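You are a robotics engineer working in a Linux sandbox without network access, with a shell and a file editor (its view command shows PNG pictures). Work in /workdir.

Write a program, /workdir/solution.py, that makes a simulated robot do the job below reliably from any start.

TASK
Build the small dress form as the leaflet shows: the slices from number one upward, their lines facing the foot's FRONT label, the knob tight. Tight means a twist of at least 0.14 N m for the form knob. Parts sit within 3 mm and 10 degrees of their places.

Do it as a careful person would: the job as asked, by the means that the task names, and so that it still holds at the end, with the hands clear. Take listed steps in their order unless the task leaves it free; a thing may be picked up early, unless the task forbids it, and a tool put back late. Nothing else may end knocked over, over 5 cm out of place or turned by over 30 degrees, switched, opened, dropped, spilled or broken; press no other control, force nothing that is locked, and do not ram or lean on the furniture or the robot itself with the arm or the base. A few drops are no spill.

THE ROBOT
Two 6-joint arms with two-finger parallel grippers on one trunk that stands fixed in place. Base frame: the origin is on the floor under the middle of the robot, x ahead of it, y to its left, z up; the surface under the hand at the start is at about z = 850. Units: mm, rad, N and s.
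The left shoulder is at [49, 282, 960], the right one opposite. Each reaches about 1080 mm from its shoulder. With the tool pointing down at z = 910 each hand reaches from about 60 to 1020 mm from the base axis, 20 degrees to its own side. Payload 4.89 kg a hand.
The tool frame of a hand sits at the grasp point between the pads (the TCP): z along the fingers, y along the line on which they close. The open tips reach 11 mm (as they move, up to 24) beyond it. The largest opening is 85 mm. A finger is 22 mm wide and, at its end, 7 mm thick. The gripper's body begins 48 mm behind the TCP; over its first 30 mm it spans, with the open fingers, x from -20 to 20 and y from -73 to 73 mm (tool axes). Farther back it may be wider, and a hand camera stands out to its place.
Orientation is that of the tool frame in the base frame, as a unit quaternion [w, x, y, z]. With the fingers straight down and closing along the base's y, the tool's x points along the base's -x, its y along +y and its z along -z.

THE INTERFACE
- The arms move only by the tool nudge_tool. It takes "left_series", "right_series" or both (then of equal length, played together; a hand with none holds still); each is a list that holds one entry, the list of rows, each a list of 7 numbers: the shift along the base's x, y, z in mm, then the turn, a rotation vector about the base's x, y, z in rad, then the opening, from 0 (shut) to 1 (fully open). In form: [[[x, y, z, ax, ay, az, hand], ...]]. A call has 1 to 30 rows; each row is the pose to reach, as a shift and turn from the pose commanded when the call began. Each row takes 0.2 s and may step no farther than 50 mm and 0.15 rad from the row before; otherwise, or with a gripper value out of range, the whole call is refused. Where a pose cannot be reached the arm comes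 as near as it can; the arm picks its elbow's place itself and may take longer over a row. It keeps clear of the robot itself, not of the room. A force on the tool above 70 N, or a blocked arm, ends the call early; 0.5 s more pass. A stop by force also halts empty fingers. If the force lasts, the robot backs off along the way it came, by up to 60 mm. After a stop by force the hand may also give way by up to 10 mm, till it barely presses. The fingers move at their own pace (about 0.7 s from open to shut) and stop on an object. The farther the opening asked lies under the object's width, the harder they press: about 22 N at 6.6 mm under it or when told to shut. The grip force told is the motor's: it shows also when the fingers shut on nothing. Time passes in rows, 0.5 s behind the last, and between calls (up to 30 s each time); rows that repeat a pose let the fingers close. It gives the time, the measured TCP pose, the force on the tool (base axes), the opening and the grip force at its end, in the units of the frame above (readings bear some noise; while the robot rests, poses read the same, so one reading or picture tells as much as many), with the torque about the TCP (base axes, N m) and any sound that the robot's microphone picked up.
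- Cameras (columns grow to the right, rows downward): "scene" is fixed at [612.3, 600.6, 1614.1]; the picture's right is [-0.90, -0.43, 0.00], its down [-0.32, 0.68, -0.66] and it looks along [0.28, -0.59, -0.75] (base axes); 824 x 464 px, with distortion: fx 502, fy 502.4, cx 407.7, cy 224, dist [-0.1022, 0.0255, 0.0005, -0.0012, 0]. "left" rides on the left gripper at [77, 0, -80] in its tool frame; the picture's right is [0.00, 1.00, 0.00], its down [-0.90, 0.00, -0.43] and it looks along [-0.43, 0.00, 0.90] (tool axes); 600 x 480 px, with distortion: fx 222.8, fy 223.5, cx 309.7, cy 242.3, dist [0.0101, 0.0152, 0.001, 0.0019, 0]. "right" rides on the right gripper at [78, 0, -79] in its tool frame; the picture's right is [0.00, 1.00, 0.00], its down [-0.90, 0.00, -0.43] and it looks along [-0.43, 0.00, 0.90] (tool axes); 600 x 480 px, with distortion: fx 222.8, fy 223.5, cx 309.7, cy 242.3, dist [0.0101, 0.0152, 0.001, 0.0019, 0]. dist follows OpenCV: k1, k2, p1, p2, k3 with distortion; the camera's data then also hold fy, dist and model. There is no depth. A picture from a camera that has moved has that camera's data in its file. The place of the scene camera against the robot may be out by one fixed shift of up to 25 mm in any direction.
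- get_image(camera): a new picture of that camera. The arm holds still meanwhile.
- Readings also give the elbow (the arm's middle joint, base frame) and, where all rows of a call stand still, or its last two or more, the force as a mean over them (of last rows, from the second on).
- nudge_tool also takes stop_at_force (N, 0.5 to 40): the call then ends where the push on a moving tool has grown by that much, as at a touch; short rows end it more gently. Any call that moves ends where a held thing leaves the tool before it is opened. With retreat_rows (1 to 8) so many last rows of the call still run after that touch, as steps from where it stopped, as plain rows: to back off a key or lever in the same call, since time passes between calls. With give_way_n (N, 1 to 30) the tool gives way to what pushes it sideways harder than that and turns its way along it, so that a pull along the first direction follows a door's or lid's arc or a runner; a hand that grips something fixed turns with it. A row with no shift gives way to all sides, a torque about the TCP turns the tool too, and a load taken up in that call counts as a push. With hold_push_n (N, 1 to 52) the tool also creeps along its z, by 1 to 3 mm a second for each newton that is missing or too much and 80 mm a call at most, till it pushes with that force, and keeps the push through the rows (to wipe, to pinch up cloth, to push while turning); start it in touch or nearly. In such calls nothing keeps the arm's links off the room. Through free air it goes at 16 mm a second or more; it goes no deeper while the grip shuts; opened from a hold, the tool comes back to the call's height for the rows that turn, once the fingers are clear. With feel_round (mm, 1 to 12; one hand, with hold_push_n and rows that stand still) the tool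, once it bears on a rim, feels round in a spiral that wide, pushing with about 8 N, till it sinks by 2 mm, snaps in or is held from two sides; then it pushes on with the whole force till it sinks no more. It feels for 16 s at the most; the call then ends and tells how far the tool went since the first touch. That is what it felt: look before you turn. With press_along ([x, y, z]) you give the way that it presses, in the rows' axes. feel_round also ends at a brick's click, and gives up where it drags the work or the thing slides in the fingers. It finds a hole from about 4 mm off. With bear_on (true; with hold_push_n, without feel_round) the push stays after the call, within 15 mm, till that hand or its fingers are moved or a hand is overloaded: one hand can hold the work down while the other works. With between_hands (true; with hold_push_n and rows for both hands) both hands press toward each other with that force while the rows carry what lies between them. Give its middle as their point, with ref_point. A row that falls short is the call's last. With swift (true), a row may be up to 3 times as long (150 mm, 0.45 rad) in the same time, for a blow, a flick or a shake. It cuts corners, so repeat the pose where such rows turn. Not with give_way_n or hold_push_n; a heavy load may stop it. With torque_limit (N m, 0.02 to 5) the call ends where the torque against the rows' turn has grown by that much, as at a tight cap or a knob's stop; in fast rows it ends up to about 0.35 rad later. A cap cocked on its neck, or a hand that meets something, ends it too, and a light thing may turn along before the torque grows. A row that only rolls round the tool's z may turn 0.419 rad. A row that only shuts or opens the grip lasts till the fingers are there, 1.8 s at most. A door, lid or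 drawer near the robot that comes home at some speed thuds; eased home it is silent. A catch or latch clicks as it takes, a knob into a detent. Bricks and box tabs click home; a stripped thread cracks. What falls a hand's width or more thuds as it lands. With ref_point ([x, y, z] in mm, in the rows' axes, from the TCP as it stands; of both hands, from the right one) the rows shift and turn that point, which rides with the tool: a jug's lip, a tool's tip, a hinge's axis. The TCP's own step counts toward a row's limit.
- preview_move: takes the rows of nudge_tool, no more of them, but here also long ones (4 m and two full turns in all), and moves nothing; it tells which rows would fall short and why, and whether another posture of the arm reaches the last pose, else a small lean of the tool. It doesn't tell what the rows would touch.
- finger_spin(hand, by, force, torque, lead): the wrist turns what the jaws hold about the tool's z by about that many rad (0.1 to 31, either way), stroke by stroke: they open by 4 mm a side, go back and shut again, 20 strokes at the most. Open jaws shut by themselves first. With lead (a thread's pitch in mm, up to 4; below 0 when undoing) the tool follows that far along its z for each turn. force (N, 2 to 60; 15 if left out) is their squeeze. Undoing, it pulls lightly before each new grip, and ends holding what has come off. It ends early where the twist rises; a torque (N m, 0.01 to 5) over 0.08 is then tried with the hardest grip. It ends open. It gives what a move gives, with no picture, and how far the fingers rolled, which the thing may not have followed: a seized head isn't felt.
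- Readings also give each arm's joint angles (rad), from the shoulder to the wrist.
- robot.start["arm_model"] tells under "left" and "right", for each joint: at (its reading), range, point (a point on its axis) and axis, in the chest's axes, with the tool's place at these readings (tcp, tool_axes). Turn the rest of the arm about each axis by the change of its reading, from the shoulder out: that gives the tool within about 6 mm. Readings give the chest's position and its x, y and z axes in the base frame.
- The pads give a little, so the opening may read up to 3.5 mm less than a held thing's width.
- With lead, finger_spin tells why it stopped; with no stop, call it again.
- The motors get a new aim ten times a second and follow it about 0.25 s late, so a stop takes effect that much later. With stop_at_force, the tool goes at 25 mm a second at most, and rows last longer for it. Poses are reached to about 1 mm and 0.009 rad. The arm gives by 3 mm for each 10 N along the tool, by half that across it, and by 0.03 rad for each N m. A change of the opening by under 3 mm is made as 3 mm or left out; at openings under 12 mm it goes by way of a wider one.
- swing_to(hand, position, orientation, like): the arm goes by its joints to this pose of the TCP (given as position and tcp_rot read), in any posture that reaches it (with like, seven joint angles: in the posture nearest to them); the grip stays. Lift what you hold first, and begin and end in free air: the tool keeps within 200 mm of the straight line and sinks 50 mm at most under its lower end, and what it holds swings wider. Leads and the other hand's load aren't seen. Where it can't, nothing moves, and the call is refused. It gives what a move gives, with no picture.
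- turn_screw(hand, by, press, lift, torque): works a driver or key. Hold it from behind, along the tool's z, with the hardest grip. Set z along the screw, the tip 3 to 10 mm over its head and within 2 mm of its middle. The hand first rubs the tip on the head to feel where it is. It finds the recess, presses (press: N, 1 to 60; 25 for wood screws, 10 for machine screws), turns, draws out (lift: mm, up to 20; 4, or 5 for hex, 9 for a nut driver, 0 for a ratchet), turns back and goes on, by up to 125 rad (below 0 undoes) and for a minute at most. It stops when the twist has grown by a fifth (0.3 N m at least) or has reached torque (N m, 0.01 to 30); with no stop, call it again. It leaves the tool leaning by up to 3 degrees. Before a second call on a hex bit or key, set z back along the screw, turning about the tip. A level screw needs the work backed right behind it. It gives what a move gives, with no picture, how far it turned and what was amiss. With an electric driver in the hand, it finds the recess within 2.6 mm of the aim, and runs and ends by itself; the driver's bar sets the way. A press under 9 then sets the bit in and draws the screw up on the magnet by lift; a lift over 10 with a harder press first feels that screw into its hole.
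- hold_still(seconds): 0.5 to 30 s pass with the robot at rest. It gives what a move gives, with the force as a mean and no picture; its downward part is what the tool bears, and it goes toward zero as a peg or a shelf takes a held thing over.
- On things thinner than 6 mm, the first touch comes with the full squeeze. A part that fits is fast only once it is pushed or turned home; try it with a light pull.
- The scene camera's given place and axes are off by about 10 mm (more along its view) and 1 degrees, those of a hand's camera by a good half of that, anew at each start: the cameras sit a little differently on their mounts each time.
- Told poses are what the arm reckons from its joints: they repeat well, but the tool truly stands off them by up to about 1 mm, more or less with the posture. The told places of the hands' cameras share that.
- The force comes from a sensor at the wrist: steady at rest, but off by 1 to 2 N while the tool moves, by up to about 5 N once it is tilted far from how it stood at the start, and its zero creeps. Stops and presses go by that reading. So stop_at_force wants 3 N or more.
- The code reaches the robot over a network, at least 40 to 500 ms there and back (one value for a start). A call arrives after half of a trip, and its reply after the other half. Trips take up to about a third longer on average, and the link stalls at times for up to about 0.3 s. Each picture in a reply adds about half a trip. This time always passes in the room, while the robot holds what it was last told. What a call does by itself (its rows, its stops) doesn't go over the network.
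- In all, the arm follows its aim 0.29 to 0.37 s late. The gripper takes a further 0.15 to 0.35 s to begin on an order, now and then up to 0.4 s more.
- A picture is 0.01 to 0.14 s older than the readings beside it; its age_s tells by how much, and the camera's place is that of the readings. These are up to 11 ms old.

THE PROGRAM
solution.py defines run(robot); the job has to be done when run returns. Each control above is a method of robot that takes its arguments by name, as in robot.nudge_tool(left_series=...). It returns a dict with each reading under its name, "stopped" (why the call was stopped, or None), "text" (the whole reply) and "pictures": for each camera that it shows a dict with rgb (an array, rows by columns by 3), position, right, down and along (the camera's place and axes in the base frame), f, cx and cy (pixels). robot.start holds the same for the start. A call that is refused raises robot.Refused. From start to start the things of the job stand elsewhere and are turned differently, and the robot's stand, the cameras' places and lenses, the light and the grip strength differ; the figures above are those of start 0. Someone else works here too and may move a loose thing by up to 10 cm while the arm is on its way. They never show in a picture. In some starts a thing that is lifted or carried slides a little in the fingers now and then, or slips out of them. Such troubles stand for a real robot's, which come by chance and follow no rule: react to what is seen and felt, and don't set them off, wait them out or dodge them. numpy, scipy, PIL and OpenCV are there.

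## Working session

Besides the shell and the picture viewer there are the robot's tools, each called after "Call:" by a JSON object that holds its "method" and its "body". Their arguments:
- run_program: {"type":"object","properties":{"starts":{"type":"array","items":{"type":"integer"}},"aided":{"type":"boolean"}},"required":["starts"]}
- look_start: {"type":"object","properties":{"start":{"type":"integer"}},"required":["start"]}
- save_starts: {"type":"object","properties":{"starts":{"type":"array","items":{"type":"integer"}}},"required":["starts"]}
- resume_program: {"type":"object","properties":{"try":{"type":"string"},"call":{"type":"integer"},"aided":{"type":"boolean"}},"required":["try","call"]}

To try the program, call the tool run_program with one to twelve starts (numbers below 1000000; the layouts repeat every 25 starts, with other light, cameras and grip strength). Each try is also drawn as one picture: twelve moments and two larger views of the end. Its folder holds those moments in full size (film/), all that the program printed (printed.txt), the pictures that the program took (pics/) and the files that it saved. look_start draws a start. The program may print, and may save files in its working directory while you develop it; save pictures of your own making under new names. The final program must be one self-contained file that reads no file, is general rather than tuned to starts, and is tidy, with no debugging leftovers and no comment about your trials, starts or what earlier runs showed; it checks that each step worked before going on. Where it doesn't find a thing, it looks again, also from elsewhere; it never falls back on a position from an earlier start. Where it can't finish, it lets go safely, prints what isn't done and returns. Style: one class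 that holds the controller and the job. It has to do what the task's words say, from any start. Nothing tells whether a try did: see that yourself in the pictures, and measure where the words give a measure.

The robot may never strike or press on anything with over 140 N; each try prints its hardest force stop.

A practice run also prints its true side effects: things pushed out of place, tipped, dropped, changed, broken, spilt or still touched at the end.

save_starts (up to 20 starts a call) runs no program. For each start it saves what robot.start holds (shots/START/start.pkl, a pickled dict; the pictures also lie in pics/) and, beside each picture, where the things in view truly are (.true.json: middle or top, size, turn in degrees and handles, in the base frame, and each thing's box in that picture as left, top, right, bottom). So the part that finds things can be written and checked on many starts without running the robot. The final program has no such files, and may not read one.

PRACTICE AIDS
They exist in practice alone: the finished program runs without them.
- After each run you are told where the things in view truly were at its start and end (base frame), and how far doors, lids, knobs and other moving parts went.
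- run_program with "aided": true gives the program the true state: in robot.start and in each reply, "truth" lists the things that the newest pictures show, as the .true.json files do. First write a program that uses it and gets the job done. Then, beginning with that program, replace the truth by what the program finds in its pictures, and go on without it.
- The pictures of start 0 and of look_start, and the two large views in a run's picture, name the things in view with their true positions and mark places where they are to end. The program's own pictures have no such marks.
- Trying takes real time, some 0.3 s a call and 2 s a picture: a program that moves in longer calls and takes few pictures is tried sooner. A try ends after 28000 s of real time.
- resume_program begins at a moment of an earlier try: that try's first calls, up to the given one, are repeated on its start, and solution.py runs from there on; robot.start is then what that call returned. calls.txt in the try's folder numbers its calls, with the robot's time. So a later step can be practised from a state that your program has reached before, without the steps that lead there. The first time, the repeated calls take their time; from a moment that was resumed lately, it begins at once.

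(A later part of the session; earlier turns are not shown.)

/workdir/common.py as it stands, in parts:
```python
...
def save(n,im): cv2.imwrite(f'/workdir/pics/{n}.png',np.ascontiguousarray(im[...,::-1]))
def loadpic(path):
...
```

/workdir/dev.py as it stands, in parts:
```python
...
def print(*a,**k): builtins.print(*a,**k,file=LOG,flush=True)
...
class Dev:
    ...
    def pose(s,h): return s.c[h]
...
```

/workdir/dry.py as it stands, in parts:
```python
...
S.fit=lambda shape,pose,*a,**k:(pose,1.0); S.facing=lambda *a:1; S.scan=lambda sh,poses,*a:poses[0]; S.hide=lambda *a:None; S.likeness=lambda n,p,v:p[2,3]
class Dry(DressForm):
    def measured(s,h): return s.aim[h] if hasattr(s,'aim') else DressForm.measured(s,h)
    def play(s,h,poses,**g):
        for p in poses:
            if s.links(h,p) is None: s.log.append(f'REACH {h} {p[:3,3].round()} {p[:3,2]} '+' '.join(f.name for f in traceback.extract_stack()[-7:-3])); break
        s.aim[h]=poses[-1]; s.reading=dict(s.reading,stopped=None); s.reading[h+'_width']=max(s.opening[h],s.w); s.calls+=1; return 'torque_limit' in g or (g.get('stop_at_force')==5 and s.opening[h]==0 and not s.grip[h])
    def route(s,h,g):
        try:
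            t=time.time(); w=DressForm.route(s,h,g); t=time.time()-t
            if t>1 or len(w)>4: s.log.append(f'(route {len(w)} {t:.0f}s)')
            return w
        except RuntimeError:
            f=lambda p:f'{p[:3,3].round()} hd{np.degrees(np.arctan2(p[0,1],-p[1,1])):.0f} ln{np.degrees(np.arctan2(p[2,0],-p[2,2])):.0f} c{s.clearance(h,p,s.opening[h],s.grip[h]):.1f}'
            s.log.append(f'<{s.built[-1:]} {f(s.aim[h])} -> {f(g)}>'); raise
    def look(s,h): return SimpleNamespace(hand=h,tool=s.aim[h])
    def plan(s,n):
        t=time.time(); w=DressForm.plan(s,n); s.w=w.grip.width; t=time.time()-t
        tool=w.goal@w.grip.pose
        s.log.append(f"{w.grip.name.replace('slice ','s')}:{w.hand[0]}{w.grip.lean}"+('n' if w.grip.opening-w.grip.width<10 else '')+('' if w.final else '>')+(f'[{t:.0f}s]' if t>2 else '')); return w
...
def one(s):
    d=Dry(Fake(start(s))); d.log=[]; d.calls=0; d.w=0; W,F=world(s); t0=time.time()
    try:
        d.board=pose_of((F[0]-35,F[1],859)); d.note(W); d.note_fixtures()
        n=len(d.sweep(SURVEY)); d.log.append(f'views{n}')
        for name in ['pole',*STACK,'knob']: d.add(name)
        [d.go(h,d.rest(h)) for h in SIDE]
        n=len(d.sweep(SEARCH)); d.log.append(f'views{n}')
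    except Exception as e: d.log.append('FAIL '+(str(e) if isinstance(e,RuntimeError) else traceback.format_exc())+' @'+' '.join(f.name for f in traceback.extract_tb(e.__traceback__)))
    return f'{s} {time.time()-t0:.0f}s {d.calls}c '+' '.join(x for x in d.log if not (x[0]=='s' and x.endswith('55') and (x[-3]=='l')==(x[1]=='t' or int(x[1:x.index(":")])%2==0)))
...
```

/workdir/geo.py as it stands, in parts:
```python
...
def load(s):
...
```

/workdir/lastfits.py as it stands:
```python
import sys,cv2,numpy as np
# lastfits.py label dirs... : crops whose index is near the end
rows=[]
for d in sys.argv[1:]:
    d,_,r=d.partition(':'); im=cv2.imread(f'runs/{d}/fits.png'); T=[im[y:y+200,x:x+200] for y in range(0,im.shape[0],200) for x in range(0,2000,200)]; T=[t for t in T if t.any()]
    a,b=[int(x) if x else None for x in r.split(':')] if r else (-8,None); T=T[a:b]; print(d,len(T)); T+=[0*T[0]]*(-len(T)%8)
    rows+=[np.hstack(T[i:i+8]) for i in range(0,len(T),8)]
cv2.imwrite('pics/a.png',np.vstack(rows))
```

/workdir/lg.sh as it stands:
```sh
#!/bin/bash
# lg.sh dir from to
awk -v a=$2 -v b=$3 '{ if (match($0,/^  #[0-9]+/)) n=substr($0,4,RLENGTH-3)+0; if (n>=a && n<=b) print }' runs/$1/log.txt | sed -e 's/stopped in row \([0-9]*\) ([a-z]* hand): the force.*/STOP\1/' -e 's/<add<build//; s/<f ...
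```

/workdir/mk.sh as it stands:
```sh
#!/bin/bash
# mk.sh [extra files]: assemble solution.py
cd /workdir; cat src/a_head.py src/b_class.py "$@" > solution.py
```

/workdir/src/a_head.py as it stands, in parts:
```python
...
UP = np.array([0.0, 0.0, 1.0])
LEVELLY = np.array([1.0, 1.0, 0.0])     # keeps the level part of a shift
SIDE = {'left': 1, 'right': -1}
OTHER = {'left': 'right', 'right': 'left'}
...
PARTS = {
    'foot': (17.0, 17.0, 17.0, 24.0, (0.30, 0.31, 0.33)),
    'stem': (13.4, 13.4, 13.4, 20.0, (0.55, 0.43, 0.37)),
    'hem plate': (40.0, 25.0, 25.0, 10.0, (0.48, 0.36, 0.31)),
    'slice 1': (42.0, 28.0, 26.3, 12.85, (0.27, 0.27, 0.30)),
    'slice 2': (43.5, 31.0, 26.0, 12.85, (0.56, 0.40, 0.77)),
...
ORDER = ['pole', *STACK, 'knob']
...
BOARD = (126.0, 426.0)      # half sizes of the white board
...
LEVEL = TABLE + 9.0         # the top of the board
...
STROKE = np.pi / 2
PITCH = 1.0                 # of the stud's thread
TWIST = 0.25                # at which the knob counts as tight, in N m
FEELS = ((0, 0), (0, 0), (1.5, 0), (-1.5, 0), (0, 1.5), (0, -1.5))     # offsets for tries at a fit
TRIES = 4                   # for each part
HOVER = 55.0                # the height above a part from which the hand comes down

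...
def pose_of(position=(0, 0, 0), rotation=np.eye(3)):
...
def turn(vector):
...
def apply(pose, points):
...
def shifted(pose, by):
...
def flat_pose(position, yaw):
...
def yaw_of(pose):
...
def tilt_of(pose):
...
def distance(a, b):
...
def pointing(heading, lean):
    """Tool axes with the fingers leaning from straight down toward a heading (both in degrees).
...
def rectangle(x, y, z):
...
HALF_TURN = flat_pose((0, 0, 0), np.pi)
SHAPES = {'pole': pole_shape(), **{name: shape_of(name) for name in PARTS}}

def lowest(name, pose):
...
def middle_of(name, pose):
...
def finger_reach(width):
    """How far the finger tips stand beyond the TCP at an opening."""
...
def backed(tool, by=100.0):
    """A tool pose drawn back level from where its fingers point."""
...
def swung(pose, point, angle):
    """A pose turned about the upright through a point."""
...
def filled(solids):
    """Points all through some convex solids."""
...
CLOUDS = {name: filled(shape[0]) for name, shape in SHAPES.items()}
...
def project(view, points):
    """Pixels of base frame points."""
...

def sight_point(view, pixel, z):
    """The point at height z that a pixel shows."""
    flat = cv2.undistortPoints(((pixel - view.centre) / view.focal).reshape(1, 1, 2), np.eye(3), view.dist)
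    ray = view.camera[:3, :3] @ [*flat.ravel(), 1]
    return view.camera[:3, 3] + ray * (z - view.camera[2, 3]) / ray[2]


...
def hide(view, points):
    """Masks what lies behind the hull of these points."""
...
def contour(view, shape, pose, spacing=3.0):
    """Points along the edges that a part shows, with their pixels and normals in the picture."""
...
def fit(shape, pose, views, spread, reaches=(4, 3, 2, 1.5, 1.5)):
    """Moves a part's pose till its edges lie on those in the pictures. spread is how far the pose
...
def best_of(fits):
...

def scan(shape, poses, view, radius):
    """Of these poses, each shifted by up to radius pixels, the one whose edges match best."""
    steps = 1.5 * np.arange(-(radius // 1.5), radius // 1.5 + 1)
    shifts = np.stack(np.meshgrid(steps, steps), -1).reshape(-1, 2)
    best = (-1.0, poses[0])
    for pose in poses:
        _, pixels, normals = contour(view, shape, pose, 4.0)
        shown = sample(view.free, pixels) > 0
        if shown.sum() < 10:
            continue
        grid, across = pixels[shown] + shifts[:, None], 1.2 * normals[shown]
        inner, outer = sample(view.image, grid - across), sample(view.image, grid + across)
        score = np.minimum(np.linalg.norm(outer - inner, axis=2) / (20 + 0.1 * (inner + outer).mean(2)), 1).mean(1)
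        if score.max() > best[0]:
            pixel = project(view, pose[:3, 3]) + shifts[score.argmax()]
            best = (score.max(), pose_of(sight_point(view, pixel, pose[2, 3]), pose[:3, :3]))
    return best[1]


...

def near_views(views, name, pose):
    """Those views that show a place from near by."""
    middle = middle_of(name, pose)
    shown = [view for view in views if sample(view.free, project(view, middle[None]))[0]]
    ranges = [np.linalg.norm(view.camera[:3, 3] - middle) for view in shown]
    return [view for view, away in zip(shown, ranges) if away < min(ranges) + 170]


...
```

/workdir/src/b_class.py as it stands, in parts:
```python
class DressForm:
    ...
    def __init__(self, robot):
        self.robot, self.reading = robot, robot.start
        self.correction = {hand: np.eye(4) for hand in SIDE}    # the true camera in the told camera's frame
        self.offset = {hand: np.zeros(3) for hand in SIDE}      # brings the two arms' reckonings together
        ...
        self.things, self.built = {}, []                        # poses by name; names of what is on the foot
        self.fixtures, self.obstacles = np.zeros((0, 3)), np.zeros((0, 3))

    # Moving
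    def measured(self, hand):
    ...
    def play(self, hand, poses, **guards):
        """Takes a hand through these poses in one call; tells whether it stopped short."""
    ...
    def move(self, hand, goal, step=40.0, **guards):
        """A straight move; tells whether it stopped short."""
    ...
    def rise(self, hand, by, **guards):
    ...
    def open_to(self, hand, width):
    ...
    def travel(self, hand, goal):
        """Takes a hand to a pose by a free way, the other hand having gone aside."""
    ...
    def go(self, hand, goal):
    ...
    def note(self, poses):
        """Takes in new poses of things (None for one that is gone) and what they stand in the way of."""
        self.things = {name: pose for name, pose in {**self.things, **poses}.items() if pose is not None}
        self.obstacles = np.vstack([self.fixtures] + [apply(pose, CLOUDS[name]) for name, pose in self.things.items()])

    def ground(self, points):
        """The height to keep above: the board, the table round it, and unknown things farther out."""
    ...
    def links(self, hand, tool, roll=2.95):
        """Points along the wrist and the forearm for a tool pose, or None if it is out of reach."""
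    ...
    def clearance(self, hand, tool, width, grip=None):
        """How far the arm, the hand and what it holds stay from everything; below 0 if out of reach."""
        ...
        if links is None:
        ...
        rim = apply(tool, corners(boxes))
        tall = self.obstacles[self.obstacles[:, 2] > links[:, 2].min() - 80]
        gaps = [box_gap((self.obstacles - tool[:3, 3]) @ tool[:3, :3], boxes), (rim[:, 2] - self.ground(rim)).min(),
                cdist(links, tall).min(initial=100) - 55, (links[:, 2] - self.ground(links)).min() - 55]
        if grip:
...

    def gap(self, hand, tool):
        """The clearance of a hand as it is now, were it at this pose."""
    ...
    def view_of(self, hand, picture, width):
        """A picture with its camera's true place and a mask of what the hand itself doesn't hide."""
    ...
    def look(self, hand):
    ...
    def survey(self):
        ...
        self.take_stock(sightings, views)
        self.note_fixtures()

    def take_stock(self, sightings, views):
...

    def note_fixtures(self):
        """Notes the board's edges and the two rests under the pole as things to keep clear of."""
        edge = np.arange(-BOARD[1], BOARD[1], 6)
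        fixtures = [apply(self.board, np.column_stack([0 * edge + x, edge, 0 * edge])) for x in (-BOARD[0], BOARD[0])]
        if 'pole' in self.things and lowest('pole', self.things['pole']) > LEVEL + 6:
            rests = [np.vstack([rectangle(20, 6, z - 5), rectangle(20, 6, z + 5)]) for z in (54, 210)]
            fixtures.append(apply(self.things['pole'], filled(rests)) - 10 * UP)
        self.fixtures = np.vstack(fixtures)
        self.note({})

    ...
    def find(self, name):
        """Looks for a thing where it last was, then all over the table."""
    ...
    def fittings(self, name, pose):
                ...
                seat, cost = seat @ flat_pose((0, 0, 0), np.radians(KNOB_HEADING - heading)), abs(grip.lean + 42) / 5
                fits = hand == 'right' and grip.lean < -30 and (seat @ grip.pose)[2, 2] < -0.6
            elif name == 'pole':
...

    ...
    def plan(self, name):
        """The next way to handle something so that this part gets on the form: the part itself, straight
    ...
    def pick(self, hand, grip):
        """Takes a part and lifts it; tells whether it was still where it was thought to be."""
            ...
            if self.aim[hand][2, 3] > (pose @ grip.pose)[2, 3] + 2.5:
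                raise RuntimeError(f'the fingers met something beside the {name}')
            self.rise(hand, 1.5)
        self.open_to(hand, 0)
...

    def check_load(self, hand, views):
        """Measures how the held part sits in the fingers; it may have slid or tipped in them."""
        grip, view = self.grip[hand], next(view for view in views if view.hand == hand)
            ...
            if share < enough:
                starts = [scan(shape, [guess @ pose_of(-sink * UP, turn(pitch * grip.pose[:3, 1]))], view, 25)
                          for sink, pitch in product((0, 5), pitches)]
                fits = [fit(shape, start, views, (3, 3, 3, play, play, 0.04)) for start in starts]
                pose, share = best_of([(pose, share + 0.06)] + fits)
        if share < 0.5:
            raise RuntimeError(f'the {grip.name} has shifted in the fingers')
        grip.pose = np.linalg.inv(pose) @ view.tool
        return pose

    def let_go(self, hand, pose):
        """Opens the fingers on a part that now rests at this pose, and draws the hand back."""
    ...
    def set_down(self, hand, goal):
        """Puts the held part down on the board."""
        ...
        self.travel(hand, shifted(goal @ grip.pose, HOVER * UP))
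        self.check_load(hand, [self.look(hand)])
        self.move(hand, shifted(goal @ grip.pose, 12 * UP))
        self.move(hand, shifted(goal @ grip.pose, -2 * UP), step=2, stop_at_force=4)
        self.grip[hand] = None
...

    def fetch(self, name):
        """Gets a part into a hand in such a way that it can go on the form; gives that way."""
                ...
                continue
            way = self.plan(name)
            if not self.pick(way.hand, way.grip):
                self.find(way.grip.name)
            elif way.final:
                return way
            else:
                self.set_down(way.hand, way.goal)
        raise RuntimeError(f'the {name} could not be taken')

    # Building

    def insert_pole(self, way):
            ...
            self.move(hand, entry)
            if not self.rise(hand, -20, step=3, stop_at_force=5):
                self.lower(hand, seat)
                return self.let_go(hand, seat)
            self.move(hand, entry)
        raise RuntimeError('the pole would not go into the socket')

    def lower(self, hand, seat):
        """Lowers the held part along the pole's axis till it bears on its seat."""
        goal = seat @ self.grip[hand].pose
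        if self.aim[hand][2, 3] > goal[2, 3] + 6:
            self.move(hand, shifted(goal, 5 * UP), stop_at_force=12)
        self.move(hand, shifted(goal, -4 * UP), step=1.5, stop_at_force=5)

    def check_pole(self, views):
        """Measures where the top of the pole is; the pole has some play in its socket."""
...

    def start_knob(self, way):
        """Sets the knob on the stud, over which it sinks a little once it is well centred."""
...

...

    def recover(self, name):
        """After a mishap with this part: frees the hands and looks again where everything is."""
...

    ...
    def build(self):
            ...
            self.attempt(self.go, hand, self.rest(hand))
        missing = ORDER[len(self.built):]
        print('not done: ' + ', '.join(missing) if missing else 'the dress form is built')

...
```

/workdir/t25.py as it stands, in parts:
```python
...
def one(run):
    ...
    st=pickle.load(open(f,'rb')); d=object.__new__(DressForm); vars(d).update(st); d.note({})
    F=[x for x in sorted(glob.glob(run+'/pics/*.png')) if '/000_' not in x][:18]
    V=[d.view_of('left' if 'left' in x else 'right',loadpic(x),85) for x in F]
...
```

```bash
cd /workdir && ./lg.sh 026_start106 468 560 | grep -v 'look_from\|like' | cut -c1-170 | head -70; python3 lastfits.py 026_start106:-16:
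```

```text
 #468 1064s open_to<let_go<thread l [ 805.2 80.4 1132.9] F [1.1 0.1 3.4] w 49.5 
 #469 1066s rise<let_go<thread l [ 805.5 80.4 1136.1] F [ 1. -0.2 2.8] w 49.5 
 #470 1067s let_go<thread<add l [ 804.4 124.3 1176.6] F [0.5 0.1 3.4] w 49.5 
== add knob #471 real 1750s
 plan knob right lean -42 open 41.944332004203694 final
 #472 1072s go<pick l [ 451.1 399.8 1149.5] F [1.4 1.1 1.3] w 49.5 
 #473 1076s go<pick r [ 848.4 -102.4 940.3] F [ 2.4 1.3 -0.1] w 41.7 
 fit pick 1.00 at [ 856.9 -100.3 884. ] moved [-0.9 -0.3 -0. ]
 #475 1078s pick r [ 848. -103. 911.] F [ 1.8 1. -0. ] w 41.7 
 #476 1080s pick r [ 847.7 -102.7 885.8] F [ 1.9 0.8 -0.4] w 41.7 
 #477 1082s open_to<pick<fetch r [ 847.7 -102.7 885.9] F [ 1.8 0.8 -0.3] w 26.7 
 #478 1084s rise<pick<fetch r [ 847.7 -102.7 941.4] F [ 2. 1.1 -0.8] w 26.7 
 #479 1086s go<start_knob r [ 847.8 -103. 1219.2] F [ 1.9 1. -0.3] w 26.7 
 #480 1088s go<start_knob r [ 795.8 72. 1218.8] F [ 0.8 1.1 -0.3] w 26.7 
 #481 1090s go<start_knob r [ 795.9 72. 1168.7] F [ 0.8 1.2 -0.6] w 26.7 
!! TROUBLE the knob has shifted in the fingers #482
== recover knob #482 real 1777s
 #483 1092s go<set_down r [ 795.6 72. 1218.5] F [ 0.6 1. -0.3] w 26.7 
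 #484 1094s go<set_down r [ 847.6 -103. 1218.7] F [ 1.6 1.3 -0.6] w 26.7 
 #485 1097s go<set_down r [ 848. -103.1 940.8] F [ 2. 0.8 -0.5] w 26.7 
!! TROUBLE the knob has shifted in the fingers #486
== add knob #486 real 1787s
== find knob #486 real 1787s
 found None
== find knob #512 real 1856s
 found knob [874.2 -32.4 872. ] yaw -9 tilt 90
 plan knob right lean -42 open 42.0 final
 #537 1221s go<pick r [872. -42.2 941. ] F [ 2.6 -0.2 0.2] w 42.0 
 fit pick 0.88 at [872.2 -44.7 872. ] moved [-0.1 0. 0. ]
 #539 1223s pick r [871.9 -42.5 911.1] F [2.8 0.1 0. ] w 42.0 
 #540 1225s pick r [872.1 -42.3 886.3] F [2.6 0.1 0.6] w 42.0 
 #541 1227s open_to<pick<fetch r [872.1 -42.3 886.4] F [2.6 0.1 0.7] w 26.7 
 #542 1228s rise<pick<fetch r [872.1 -42.4 941.3] F [2.2 0.1 0.1] w 26.7 
 #543 1231s go<start_knob r [ 727.1 -226.4 1050.4] F [ 1.2 -0.4 0.4] w 26.7 
 #544 1235s go<start_knob r [ 678.3 109.8 1269.4] F [0.8 1.4 0.4] w 26.7 
 #545 1237s go<start_knob r [ 790.3 74.2 1163.3] F [ 1.4 1.6 -0.3] w 26.7 
 load 0.82 [ 804.3 70.6 1167.2] moved [0.6 0.2 0.7] turn [-0. -0. 0.]
 #547 1242s go<start_knob r [ 640.1 -81.1 1184.9] F [-1.2 0.8 0.2] w 26.7 
 #548 1244s go<start_knob r [ 691.1 -95.4 1126.6] F [0.1 0.9 0.6] w 26.7 
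 #549 1250s go<start_knob r [ 710.2 -11.7 1107.7] F [ 3.4 0.3 -0.1] w 26.7 
 #550 1253s go<start_knob r [ 745.4 -112.2 1321. ] F [ 3.1 0.2 -0.3] w 26.7 
 #551 1255s go<start_knob r [ 799.5 54.7 1163.1] F [ 3.3 0.7 -0.3] w 26.7 
 load 0.79 [ 803.8 68.9 1166.4] moved [-0.2 -0.4 -0.1] turn [-0. 0. -0.1]
 top 0.94 [ 805.9 70.6 1125. ] off [1.5 0.4]
 #553 1257s start_knob<tighten<add r [ 801.6 55.8 1156.9] F [ 3.2 0.3 -0.1] w 26.7 
 #554 1260s rise<start_knob<tighten r [ 801.1 55.7 1148.3] F [2.9 0.4 2.5] w 26.7 
== steady left #554 real 1977s
 #555 1265s go<steady<tighten l [805. 179.6 917.2] F [1.7 0.2 3.3] w 0.0 
 #556 1266s steady<tighten<add l [804.9 129.4 899.6] F [1.5 0.6 3.4] w 0.0 
 #557 1269s rise<steady<tighten l [805.2 129.5 891.6] F [1.3 0.3 4.5] w 0.0 STOP13
 #558 1271s rise<steady<tighten l [805.2 129.6 891.5] F [ 0.1 0.5 10.1] w 0.0 
 #559 1275s screw_down<screw_down<tighten r [ 791.3 60.2 1148. ] F [ 2.3 1.5 -0.6] w 26.7 right hand out of reach, approached as far as the arm can: row 16 (row 16: joint
 #560 1277s open_to<screw_down<screw_down r [ 791.8 60.2 1148.2] F [ 2.6 1. -0.5] w 42.0 
026_start106 16
```

View /workdir/pics/a.png

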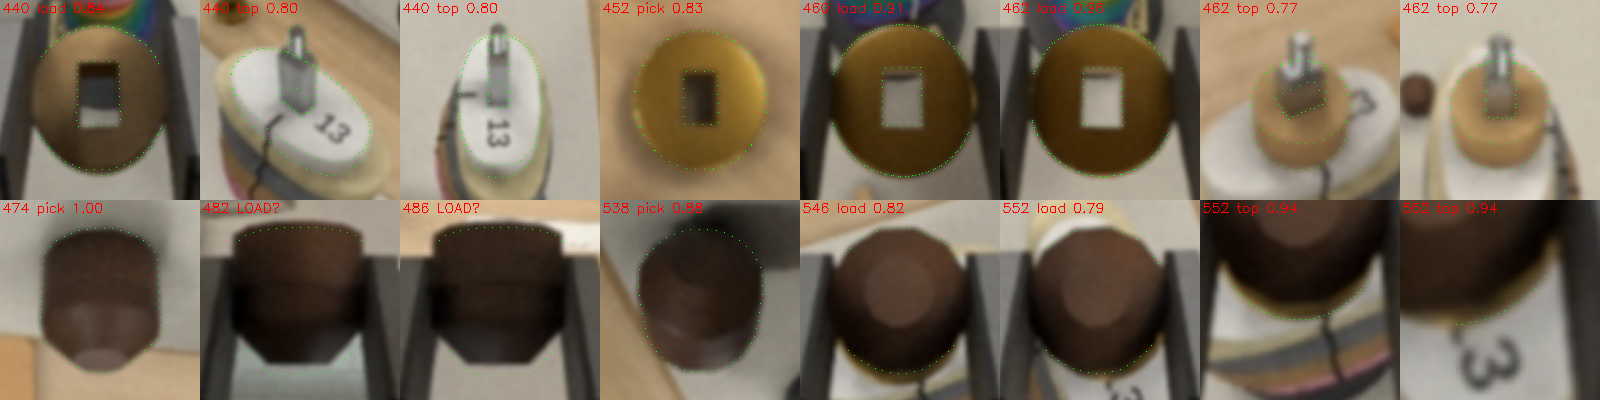

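```bash
cd /workdir && ./lg.sh 026_start102 280 300 | cut -c1-170; cat > t27.py <<'E'
from off import *
ims=[]
for run,n in (('runs/026_start106',482),):
    st=pickle.load(open(run+f'/state_{n}.pkl','rb')); d=object.__new__(DressForm); vars(d).update(st); d.note({})
    g=d.grip['right']
    L=[l.split()[0][1:] for l in open(run+'/log.txt') if ' pic ' in l]
    F=[x for x in sorted(glob.glob(run+'/pics/*.png'),key=lambda x:int(x.split('/')[-1].split('_')[0])) if '/000_' not in x]
    print(len(L),len(F))
    for k in (n,n+4):
        f=F[L.index(str(k))]; v=d.view_of('right',loadpic(f),g.width)
        guess=v.tool@np.linalg.inv(g.pose)
        print(f,np.linalg.inv(g.pose), fit(SHAPES['knob'],guess,[v],(3,3,3,.004,.004,.04))[1])
        c=project(v,middle_of('knob',guess)); z=4; M=np.array([[z,0,300-z*c[0]],[0,z,300-z*c[1]]])
        im=v.image.copy(); im[v.free==0]=im[v.free==0]*.7+(60,0,60)
        im=cv2.warpAffine(im,M,(600,600),flags=cv2.INTER_CUBIC).clip(0,255).astype(np.uint8)
        for p in contour(v,SHAPES['knob'],guess,1.5)[1]: cv2.circle(im,tuple((M@[*p,1]).round().astype(int)),1,(0,255,0),-1)
        ims.append(im)
save('a',np.hstack(ims))
E
OMP_NUM_THREADS=1 python3 t27.py
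```

```text
 #280 780s go<pick r [ 662.5 -483.3 940.3] F [-2.8 -1.8 4.6] w 59.3 
 fit pick 0.95 at [ 672.8 -484.7 871.7] moved [-0.1 -0.6 0. ]
 #282 782s pick r [ 662.2 -483. 910.2] F [-2.8 -1.6 4.5] w 59.3 
 #283 785s pick r [ 662.1 -482.9 884.9] F [-2.9 -2. 4.7] w 59.3 
 #284 787s open_to<pick<fetch r [ 662. -482.9 885.1] F [-3. -1.9 4.8] w 43.9 
 #285 789s rise<pick<fetch r [ 662.5 -483.2 940.2] F [-2.9 -2. 3.6] w 43.9 
 #286 792s go<sight_top r [ 705.8 -178.5 1165.3] F [-1.9 -2.8 4.3] w 43.9 
 load 0.91 [ 716. -174.9 1151.3] moved [0.7 0. 0.1] turn [ 0. -0.1 0.2]
 #288 797s go<sight_top r [ 804.1 -238.7 1165.3] F [ 0. -4.2 2.4] w 43.9 
 load 0.91 [ 805.7 -227.8 1151.3] moved [-0.1 0.1 0.1] turn [0. 0. 0.4]
 top 0.9 [ 805.6 -129.1 1125. ] off [ 0.6 -0.4]
 #290 800s thread<add<attempt r [ 802.7 -184.6 1165.1] F [ 1.1 -4.2 2. ] w 43.9 
 #291 803s thread<add<attempt r [ 803. -140. 1165.2] F [ 0.6 -4.6 2.2] w 43.9 
 #292 806s rise<thread<add r [ 803.2 -140.1 1142.4] F [ 0.8 -4.4 2.7] w 43.9 
 #293 808s lower<thread<add r [ 803.5 -140.2 1130.4] F [ 1. -4. 1.7] w 43.9 STOP1
 #294 810s lower<thread<add r [ 803.2 -139.9 1129.5] F [ 1.7 -4.5 2.8] w 43.7 STOP5
 #295 812s open_to<let_go<thread r [ 803.2 -139.9 1129.5] F [ 1. -4.3 2.5] w 59.5 heard: thud
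 #296 814s rise<let_go<thread r [ 803.3 -139.9 1133.6] F [ 0.6 -4.5 1.9] w 59.5 
 #297 816s let_go<thread<add r [ 803.2 -189. 1168.2] F [ 0.4 -4.2 2.2] w 59.5 
 like slice 7 0.88 [ 805.3 -129.1 1013. ]
 like slice 6 0.11 [ 806.6 -128.7 1000.1]
== add slice 8 #298 real 1171s
 plan slice 8 left lean 48 open 63.7 final
 #299 822s go<pick r [ 449. -400.4 1150. ] F [-0.1 -0.3 0.3] w 59.5 
 #300 826s go<pick l [680.1 252.4 939. ] F [ 1.4 -1.5 0.5] w 64.3 
139 139
runs/026_start106/pics/534_right.png [[-0.72 -0.19 -0.67 -5.19]
 [-0.26  0.97 -0.    0.  ]
 [ 0.65  0.17 -0.74  7.26]
 [ 0.    0.    0.    1.  ]] 1.0
runs/026_start106/pics/538_right.png [[-0.72 -0.19 -0.67 -5.19]
 [-0.26  0.97 -0.    0.  ]
 [ 0.65  0.17 -0.74  7.26]
 [ 0.    0.    0.    1.  ]] 1.0
```

View /workdir/pics/a.png

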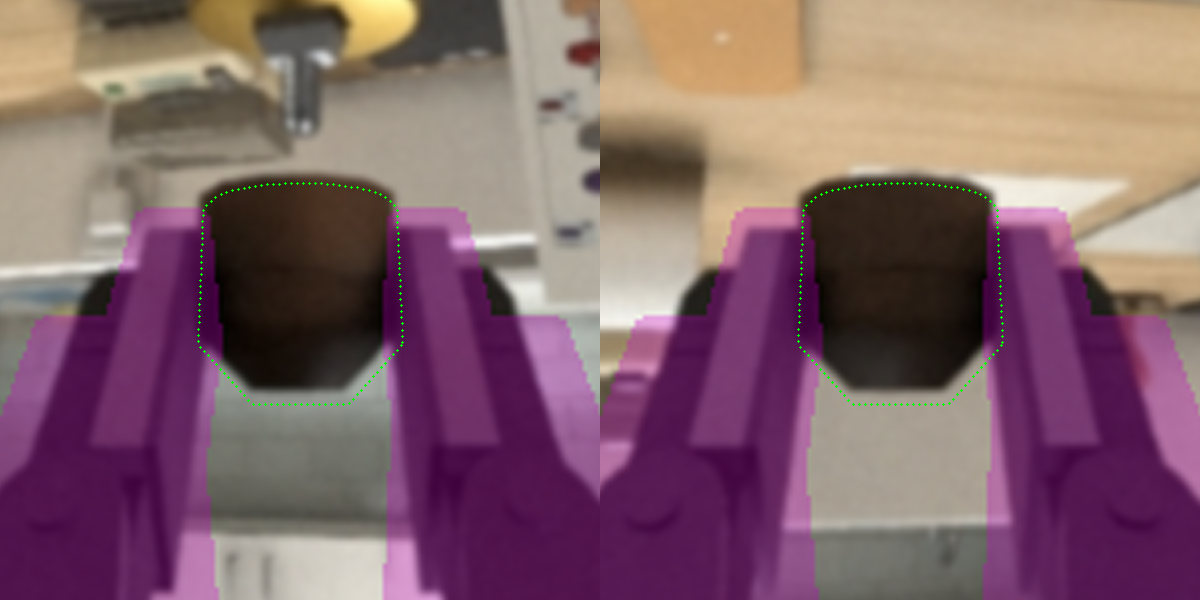

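```bash
cd /workdir && cp src/a_head.py src/a_head.v26 && cp src/b_class.py src/b_class.v26 && python3 - <<'E'
import re
a=open('src/a_head.py').read(); b=open('src/b_class.py').read()
def ra(o,n):
    global a
    assert a.count(o)==1,o; a=a.replace(o,n)
def rb(o,n):
    global b
    assert b.count(o)==1,o; b=b.replace(o,n)
ra("TWIST = 0.25                # at which the knob counts as tight, in N m\n",
   "TIGHT = 0.14                # the least twist of a tight knob, in N m\nTWIST = 0.3                 # the twist at which a stroke ends\n")
ra("PITCH = 1.0                 # of the stud's thread\n","")
ra("HOVER = 55.0 ","ARM_RADIUS = 68.0\nHOVER = 55.0 ")
ra("SHAPES = {'pole'","REST = [np.vstack([rectangle(5, 20, 0), rectangle(5, 20, -11)])], [rectangle(5, 20, 0)]\nSHAPES = {'pole'")
ra('''def sight_point(view, pixel, z):
    """The point at height z that a pixel shows."""
    flat = cv2.undistortPoints(((pixel - view.centre) / view.focal).reshape(1, 1, 2), np.eye(3), view.dist)
    ray = view.camera[:3, :3] @ [*flat.ravel(), 1]
    return view.camera[:3, 3] + ray * (z - view.camera[2, 3]) / ray[2]
''','''def sight_point(view, pixel, level, normal=UP):
    """The point that a pixel shows on the plane which lies at this level along a normal."""
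    flat = cv2.undistortPoints(((pixel - view.centre) / view.focal).reshape(1, 1, 2), np.eye(3), view.dist)
    eye, ray = view.camera[:3, 3], view.camera[:3, :3] @ [*flat.ravel(), 1]
    return eye + ray * (level - eye @ normal) / (ray @ normal)
''')
ra('''def scan(shape, poses, view, radius):
    """Of these poses, each shifted by up to radius pixels, the one whose edges match best."""''','''def scan(shape, poses, view, radius, normal=UP):
    """Of these poses, each shifted across a normal by up to radius pixels, the one whose edges match best."""''')
ra("sight_point(view, pixel, pose[2, 3]), pose[:3, :3]))","sight_point(view, pixel, pose[:3, 3] @ normal, normal), pose[:3, :3]))")
ra('''def near_views(''','''def find_rests(pole, views):
    """Poses of the two blocks on which the pole lies."""
    rests = []
    for along in (48, 208):
        guess = flat_pose((*apply(pole, along * UP)[:2], LEVEL + 11), np.arctan2(pole[1, 2], pole[0, 2]))
        near = sorted(views, key=lambda view: distance(view.camera, guess))[:8]
        rests.append(best_of(fit(REST, guess @ pose_of((slide, 0, 0)), near, (3, 3, 0.1, 0.001, 0.001, 0.02), (3, 2, 1.5))
                             for slide in range(-18, 19, 6))[0])
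    return rests


def near_views(''')

rb("        self.fixtures, self.obstacles = np.zeros((0, 3)), np.zeros((0, 3))\n",
   "        self.fixtures, self.touched = [], []                    # clouds of points: seen ones and felt ones\n        self.obstacles, self.tight = np.zeros((0, 3)), False\n")
rb("np.vstack([self.fixtures] + [apply(pose, CLOUDS[name]) for name, pose in self.things.items()])",
   "np.vstack([np.zeros((0, 3)), *self.fixtures, *self.touched,\n                                    *(apply(pose, CLOUDS[name]) for name, pose in self.things.items())])")
rb("cdist(links, tall).min(initial=100) - 55, (links[:, 2] - self.ground(links)).min() - 55]",
   "min(cdist(links, tall).min(initial=100), (links[:, 2] - self.ground(links)).min()) - ARM_RADIUS]")
rb("links[:, 2].min() - 80]","links[:, 2].min() - 100]")
rb("        self.note_fixtures()\n","        self.note_fixtures(views)\n")
rb("def note_fixtures(self):","def note_fixtures(self, views):")
rb('''        fixtures = [apply(self.board, np.column_stack([0 * edge + x, edge, 0 * edge])) for x in (-BOARD[0], BOARD[0])]
        if 'pole' in self.things and lowest('pole', self.things['pole']) > LEVEL + 6:
            rests = [np.vstack([rectangle(20, 6, z - 5), rectangle(20, 6, z + 5)]) for z in (54, 210)]
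            fixtures.append(apply(self.things['pole'], filled(rests)) - 10 * UP)
        self.fixtures = np.vstack(fixtures)
''','''        self.fixtures = [apply(self.board, np.column_stack([0 * edge + x, edge, 0 * edge])) for x in (-BOARD[0], BOARD[0])]
        if 'pole' in self.things and lowest('pole', self.things['pole']) > LEVEL + 6:
            for view in views:
                hide(view, apply(self.things['pole'], CLOUDS['pole']))
            self.fixtures += [apply(rest, filled(REST[0])) for rest in find_rests(self.things['pole'], views)]
''')
rb("fits = hand == 'right' and grip.lean < -30 and (seat @ grip.pose)[2, 2] < -0.6","fits = hand == 'right' and grip.lean < -30 and tilt_of(pose) < 0.25")
rb('''                raise RuntimeError(f'the fingers met something beside the {name}')
''','''                outer, tip = grip.opening / 2 + 7, finger_reach(grip.opening)
                self.touched.append(apply(self.aim[hand], list(product((-9, 0, 9), (-outer, outer), [tip]))))
                raise RuntimeError(f'the fingers met something beside the {name}')
''')
rb('''    def check_load(self, hand, views):
''','''    def check_load(self, hand, views, needed=True):
''')
rb("turn(pitch * grip.pose[:3, 1]))], view, 25)\n","turn(pitch * grip.pose[:3, 1]))], view, 25, view.camera[:3, 2])\n")
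rb("for start in starts]\n","for start in [guess, *starts]]\n")
rb('''        if share < 0.5:
            raise RuntimeError(f'the {grip.name} has shifted in the fingers')
        grip.pose = np.linalg.inv(pose) @ view.tool
''','''        if share >= 0.5:
            grip.pose = np.linalg.inv(pose) @ view.tool
        elif needed:
            raise RuntimeError(f'the {grip.name} has shifted in the fingers')
''')
rb('''        self.check_load(hand, [self.look(hand)])
        self.move(hand, shifted(goal @ grip.pose, 12 * UP))
''','''        self.check_load(hand, [self.look(hand)], needed=False)
        self.move(hand, shifted(goal @ grip.pose, 25 * UP))
''')
rb('''            way = self.plan(name)
            if not self.pick(way.hand, way.grip):
                self.find(way.grip.name)
            elif way.final:
                return way
            else:
                self.set_down(way.hand, way.goal)
''','''            way = self.plan(name)
            rolled = tilt_of(self.things[way.grip.name]) > 0.5
            if not self.pick(way.hand, way.grip):
                self.find(way.grip.name)
            elif way.final:
                return way
            else:
                self.set_down(way.hand, way.goal)
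                if rolled:
                    self.find(way.grip.name)
''')
rb('''            if not self.rise(hand, -20, step=3, stop_at_force=5):
                self.lower(hand, seat)
                return self.let_go(hand, seat)
''','''            if not self.rise(hand, -20, step=3, stop_at_force=5) and self.lower(hand, seat):
                return self.let_go(hand, seat)
''')
rb('''        """Lowers the held part along the pole's axis till it bears on its seat."""
        goal = seat @ self.grip[hand].pose
        if self.aim[hand][2, 3] > goal[2, 3] + 6:
            self.move(hand, shifted(goal, 5 * UP), stop_at_force=12)
        self.move(hand, shifted(goal, -4 * UP), step=1.5, stop_at_force=5)
''','''        """Lowers the held part along the pole's axis, more firmly where it binds; tells whether it came to bear."""
        goal = seat @ self.grip[hand].pose
        for force in (12, 20, 28):
            if self.aim[hand][2, 3] > goal[2, 3] + 8:
                self.move(hand, shifted(goal, 5 * UP), stop_at_force=force)
        return self.move(hand, shifted(goal, -4 * UP), step=1.5, stop_at_force=5)
''')
i=b.index("    def start_knob("); j=b.index("    def recover(")
b=b[:i]+'''    def hold_form(self, hand):
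        """Grips the form by its waist, so that it can't turn with the knob."""
        _, back, front, height, _ = PARTS['slice 6']
        waist = self.seat('slice 6') @ pose_of((0, (back - front) / 2, -height / 2))
        rotation = pointing(np.degrees(yaw_of(waist)) + 90 - 90 * SIDE[hand], 75)
        tool = pose_of(waist[:3, 3], rotation) @ pose_of(-14 * UP)
        self.opening[hand] = 70
        self.go(hand, backed(tool, 90))
        if self.move(hand, tool, stop_at_force=6):
            raise RuntimeError('the fingers met the form')
        self.open_to(hand, 0)
        if abs(self.reading[hand + '_width'] - back - front) > 8:
            raise RuntimeError('the fingers missed the form')

    def start_knob(self, hand, hover):
        """Sets the knob on the stud, over which it sinks a little once it is well centred. Gives its pose."""
        grip = self.grip[hand]
        for _ in range(3):
            views = []
            for angle in (-STROKE, 0):
                self.go(hand, swung(shifted(hover, 3 * UP) @ grip.pose, hover[:3, 3], angle))
                views.append(self.look(hand))
                hide(views[-1], apply(self.check_load(hand, views[-1:]), CLOUDS['knob']))
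            top, error = self.check_pole(views), np.zeros(3)
            spots = top + np.array(sorted(product(np.arange(-3, 3.1, 0.5), np.arange(-3, 3.1, 0.5), [0]), key=np.linalg.norm))
            for _ in range(12):
                self.move(hand, shifted(hover, (spots[0] - error - hover[:3, 3]) * LEVELLY - 3 * UP) @ grip.pose)
                self.rise(hand, -10, step=1, stop_at_force=4)
                knob = self.measured(hand) @ np.linalg.inv(grip.pose)
                if knob[2, 3] < hover[2, 3] - 8.5:
                    return knob
                error += 0.5 * (knob[:3, 3] - spots[0])
                spots = spots[np.linalg.norm((spots - knob[:3, 3]) * LEVELLY, axis=1) > 0.9]
                self.rise(hand, 3)
        raise RuntimeError('the knob would not go onto the stud')

    def stroke(self, hand, axis, grip):
        """Grips the knob, turns it about an upright axis, lets go and turns back. Tells whether it held against the turn."""
        start, self.opening[hand] = self.aim[hand], 0
        stopped = self.play(hand, [swung(start, axis, -angle) for angle in np.linspace(0, STROKE, 30)], torque_limit=TWIST)
        turned, shut = yaw_of(start @ np.linalg.inv(self.aim[hand])), self.reading
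        self.open_to(hand, grip.opening)
        twist = shut[hand + '_ft_torque'][2] - self.reading[hand + '_ft_torque'][2]
        self.play(hand, [swung(start, axis, -angle) for angle in [*np.linspace(turned, 0, 14), 0]])
        if shut[hand + '_width'] < grip.width - 5:
            raise RuntimeError('the knob has come off the stud')
        return twist > TIGHT or stopped and turned < 0.7

    def screw_down(self, way, knob):
        """Turns the knob till it is seen on its seat and has held twice running; tells whether it came to that.
        Stroke by stroke the hand moves over the foot's middle, which leaves the pole upright."""
        hand, seat, holds = way.hand, way.goal, 0
        aside = (knob - seat)[:3, 3] * LEVELLY
        self.aim[hand], self.grip[hand] = self.measured(hand), None
        self.note({'knob': seat})
        for _ in range(45):
            holds = (holds + 1) * self.stroke(hand, seat[:3, 3] + aside, way.grip)
            if holds > 1:
                knob, share = fit(SHAPES['knob'], seat, [self.look(hand)], (1, 1, 3, 0.004, 0.004, 0.01), (8, 6, 4, 3, 2, 1.5))
                if share > 0.4 and knob[2, 3] < seat[2, 3] + 2:
                    return True
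            aside *= 0.85
            self.move(hand, shifted(seat @ way.grip.pose, aside - 3 * UP))
        return False

    def tighten(self, way):
        """Screws the knob onto the stud while the other hand holds the form."""
        hand, helper, hover = way.hand, OTHER[way.hand], self.hover('knob', way.goal)
        self.travel(hand, shifted(hover, 3 * UP) @ self.grip[hand].pose)
        try:
            self.hold_form(helper)
            self.tight = self.screw_down(way, self.start_knob(hand, hover))
        finally:
            self.open_to(helper, 70)
            self.move(helper, backed(self.aim[helper], 90))
        self.move(hand, backed(self.aim[hand], 70))

    def add(self, name):
        self.free_hands()
        {'pole': self.insert_pole, 'knob': self.tighten}.get(name, self.thread)(self.fetch(name))
        self.built.append(name)
        self.touched = []

    def free_hands(self):
        """Puts back what the hands hold, and draws them back from the table and the form."""
        for hand in SIDE:
            if self.grip[hand]:
                self.set_down(hand, self.grip[hand].source)
            elif self.gap(hand, self.aim[hand]) < 10:
                low = self.aim[hand][2, 3] < LEVEL + HOVER
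                self.move(hand, shifted(self.aim[hand], HOVER * UP) if low else backed(self.aim[hand], 70), stop_at_force=6)

'''+b[j:]
rb('''        missing = ORDER[len(self.built):]
''','''        missing = ORDER[len(self.built):] + ['tightening the knob'] * (not self.tight)
''')
open('src/a_head.py','w').write(a); open('src/b_class.py','w').write(b)
d=open('dry.py').read()
d=d.replace("return 'torque_limit' in g or (g.get('stop_at_force')==5 and s.opening[h]==0 and not s.grip[h])","s.reading[h+'_ft_torque']=[0,0,0.3*('torque_limit' in g)]; s.reading[h+'_width']=44 if s.opening[h]==0 and h=='left' and len(s.built)==18 and s.grip['right'] else s.reading[h+'_width']; s.trace(h,poses); return g.get('stop_at_force')==5 and len(s.built)==0 and s.aim[h][2,3]<(s.seat('pole')@s.grip[h].pose)[2,3]")
d=d.replace("    def look(s,h)","    def trace(s,h,poses):\n        if h=='left' and len(s.built)==18 and s.grip['right'] and s.opening[h]==0: s.log.append(f'hold {s.clearance(h,poses[-1],70):.1f} {s.clearance(h,poses[-1],46):.1f}')\n    def find(s,n): s.log.append('find')\n    def look(s,h)")
d=d.replace("d.note_fixtures()","d.note_fixtures([])").replace("class Dry","S.find_rests=lambda P,v:[flat_pose((*apply(P,z*UP)[:2],870),np.arctan2(P[1,2],P[0,2])) for z in (46.5,206.5)]\nclass Dry")
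open('dry.py','w').write(d)
E
./mk.sh; time OMP_NUM_THREADS=1 python3 dry.py 2>&1 | cut -c1-260
```

```text
0 17s 394c views16 pole:r30 (route 3 2s) hem plate:l48n s4:l0> s6:l25> s8:l25> s12:l25> neck:r55 (route 3 1s) neck cap:l55 knob:r-42 hold 9.7 0.7 views9
1 18s 381c views16 pole:r30 hem plate:l48n (route 3 2s) (route 3 4s) s5:r48 (route 2 2s) s8:l25> s12:l25> s13:r0> neck:r55 neck cap:l55 knob:r-42 hold 9.7 0.7 views9
2 20s 380c views16 pole:r30 (route 3 4s) hem plate:r55 s4:l25> (route 2 4s) s8:l48 s11:r25> s12:l48 s13:r25> neck:r55 neck cap:l55 knob:r-42 hold 9.7 0.7 views9
3 15s 384c views16 pole:r30 stem:l-25> hem plate:r55 (route 3 2s) s5:r25>[2s] s7:r48 s9:r48 neck:r25> neck:r55 neck cap:l55 knob:r-42 hold 9.7 0.7 views10
4 15s 361c views16 pole:r30 stem:l0> hem plate:l55n (route 3 6s) s4:l48 s9:r48 s12:l48 neck:r55 neck cap:l55 knob:r-42 hold 9.7 0.7 views10
5 15s 380c views16 pole:r30 stem:l-25> hem plate:l55 s3:r48 s4:l48 s5:r0> s6:l55n (route 3 3s) s13:r0> neck:r55 neck cap:l55 knob:r-42 hold 9.7 0.7 views8
6 14s 376c views16 pole:r30 (route 3 1s) hem plate:l55 s3:r48 s7:r48 s9:r48 (route 2 1s) (route 3 1s) neck:r25> neck:r55 neck cap:l25> neck cap:l55 knob:r-42 hold 9.7 0.7 views10
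7 12s 381c views16 pole:r30 hem plate:l55 s1:r0> s1:l55 s2:l0> s5:r25> s9:r48 s12:l48 neck:r48 neck cap:l55 knob:r-42 hold 9.7 0.7 views10
8 20s 425c views16 pole:r30 hem plate:l55n (route 3 5s) s2:l25> s2:r55 s4:l25> s4:l60 (route 4 2s) s8:l25> s8:l60 REACH left [ 856. -118. 1162.] [ 0.   -0.87 -0.5 ] worker one add thread s9:r48 s10:l25> s10:l60 REACH left [ 855. -120. 1161.] [ 0.   -0.87 -0.5 
9 16s 381c views16 pole:r30 hem plate:r55 (route 2 1s) s1:r0> s3:r48 s4:l48 s5:l55 (route 3 4s) s9:r48 s10:l25> s13:r0> neck:r48 neck cap:l55 knob:r-42 hold 9.7 0.7 views8
10 18s 387c views16 pole:r30 hem plate:r55 (route 3 2s) s4:l48 s5:r25>[2s] s9:r48 s10:l25> (route 3 2s) s12:l48 neck:r25> neck:r55 neck cap:l55 knob:r-42 hold 9.7 0.7 views10
11 17s 388c views16 pole:r30 (route 4 2s) hem plate:l55 s4:l48 s8:l25> s8:l48 s9:r0> s11:r48 s12:l48 neck:r25> (route 3 2s) neck:r55 neck cap:l55 knob:r-42 hold 9.7 0.7 views10
12 21s 423c views16 pole:r30 stem:l25> hem plate:r55 (route 3 4s) s2:l25> s4:l25> s8:l25> s12:l25> s13:r0> neck:r48 neck cap:l25> (route 2 2s) neck cap:l55 knob:r-42 hold 9.7 0.7 views9
13 9s 356c views16 pole:r30 hem plate:l55 s4:l48 s8:l48 REACH left [ 856.  -29. 1164.] [ 0.   -0.74 -0.67] worker one add thread s9:r48 s12:l48 REACH left [ 859.  -19. 1164.] [ 0.   -0.74 -0.67] worker one add thread s13:r0> neck:r55 neck cap:l55 knob:r-42 hol
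14 15s 380c views16 pole:r30 stem:l-35> find hem plate:l55 (route 2 5s) s4:l0> s8:l25> s8:l48 s9:r48 s12:l48 REACH left [ 859.  -19. 1164.] [ 0.   -0.74 -0.67] worker one add thread neck:r55 neck cap:r55 knob:r-42 hold 9.7 0.7 views8
15 16s 367c views16 pole:r30 (route 4 2s) hem plate:l55 s4:l48 s8:l48 (route 3 4s) s13:r25> neck:r55 neck cap:l55 knob:r-42 hold 9.7 0.7 views10
16 15s 386c views16 pole:r30 hem plate:l55 s3:r48 s5:r25>[2s] s9:r48 s12:l48 s13:r25> neck:r55 (route 3 2s) neck cap:l25> neck cap:l55 knob:r-42 hold 9.7 0.7 views10
17 10s 379c views16 pole:r30 stem:l40> hem plate:l55 s2:l0> s3:r48 s4:l0> s7:r48 s9:r48 neck:r48 neck cap:l55 knob:r-42 hold 9.7 0.7 views10
18 19s 422c views16 pole:r30 stem:l-25> hem plate:r55 (route 3 4s) s1:r0> s4:l25> s5:r25> s8:l25> s12:l25> neck:r25> neck:r55 neck cap:r55 knob:r-42 hold 9.7 0.7 views9
19 11s 386c views16 pole:r30 hem plate:l55 s2:l25n> s3:r48 s4:l48 s5:r0> s9:r48 s10:l25n> s13:r0> neck:r55 neck cap:l55 knob:r-42 hold 9.7 0.7 views8
20 13s 365c views16 pole:r40 stem:r55 (route 4 4s) hem plate:l55 s4:l48 s7:r48 s9:r48 s12:l48 neck:r55 neck cap:l25> (route 4 1s) neck cap:l55 knob:r-42 hold 9.7 0.7 views10
21 12s 373c views16 pole:r30 hem plate:l48 s5:r25> s9:r48 neck:r55 neck cap:l25> (route 3 1s) neck cap:l55 knob:r-42 hold 9.7 0.7 views10
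22 7s 35c views16 pole:r30 stem:r55 <['pole'] [ 738.  -80. 1039.] hd180 ln-60 c30.0 -> [856.  52. 942.] hd99 ln55 c5.2> FAIL the right hand finds no free way @one add fetch pick travel go route route
23 14s 379c views16 pole:r30 stem:l-25> hem plate:l55n (route 3 4s) s2:l25> s12:l25> neck:r55 neck cap:l55 knob:r-42 hold 9.7 0.7 views9
24 13s 363c views16 pole:r30 hem plate:l55 s9:r48 s13:r0> neck:r48 (route 4 3s) neck cap:l55 knob:r-42 hold 9.7 0.7 views10
real	3m6.649s
user	6m7.478s
sys	0m0.855s
```

```bash
cd /workdir && sed -i 's/^ARM_RADIUS = 68.0/ARM_RADIUS = 65.0/' src/a_head.py && ./mk.sh; OMP_NUM_THREADS=1 python3 dry.py 22 8 13 14 2>&1 | sed 's/worker one add//g' | cut -c1-460
```

```text
22 7s 35c views16 pole:r30 stem:r55 <['pole'] [ 738.  -80. 1039.] hd180 ln-60 c30.0 -> [856.  52. 942.] hd99 ln55 c8.2> FAIL the right hand finds no free way @one add fetch pick travel go route route
8 17s 425c views16 pole:r30 hem plate:l55n (route 3 3s) s2:l25> s2:r55 s4:l25> s4:l60 (route 4 1s) s8:l25> s8:l60 REACH left [ 856. -118. 1162.] [ 0.   -0.87 -0.5 ]  thread s9:r48 s10:l25> s10:l60 REACH left [ 855. -120. 1161.] [ 0.   -0.87 -0.5 ]  thread s11:r48 s12:l0> s12:l60 s13:r0> neck:r55 neck cap:l55> neck cap:l55 knob:r-42 hold 9.7 0.7 views9
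13 9s 356c views16 pole:r30 hem plate:l55 s4:l48 s8:l48 REACH left [ 856.  -29. 1164.] [ 0.   -0.74 -0.67]  thread s9:r48 s12:l48 REACH left [ 859.  -19. 1164.] [ 0.   -0.74 -0.67]  thread s13:r0> neck:r55 neck cap:l55 knob:r-42 hold 9.7 0.7 views8
14 15s 380c views16 pole:r30 stem:l-35> find hem plate:l55 (route 2 5s) s4:l0> s8:l25> s8:l48 s9:r48 s12:l48 REACH left [ 859.  -19. 1164.] [ 0.   -0.74 -0.67]  thread neck:r55 neck cap:r55 knob:r-42 hold 9.7 0.7 views8
```

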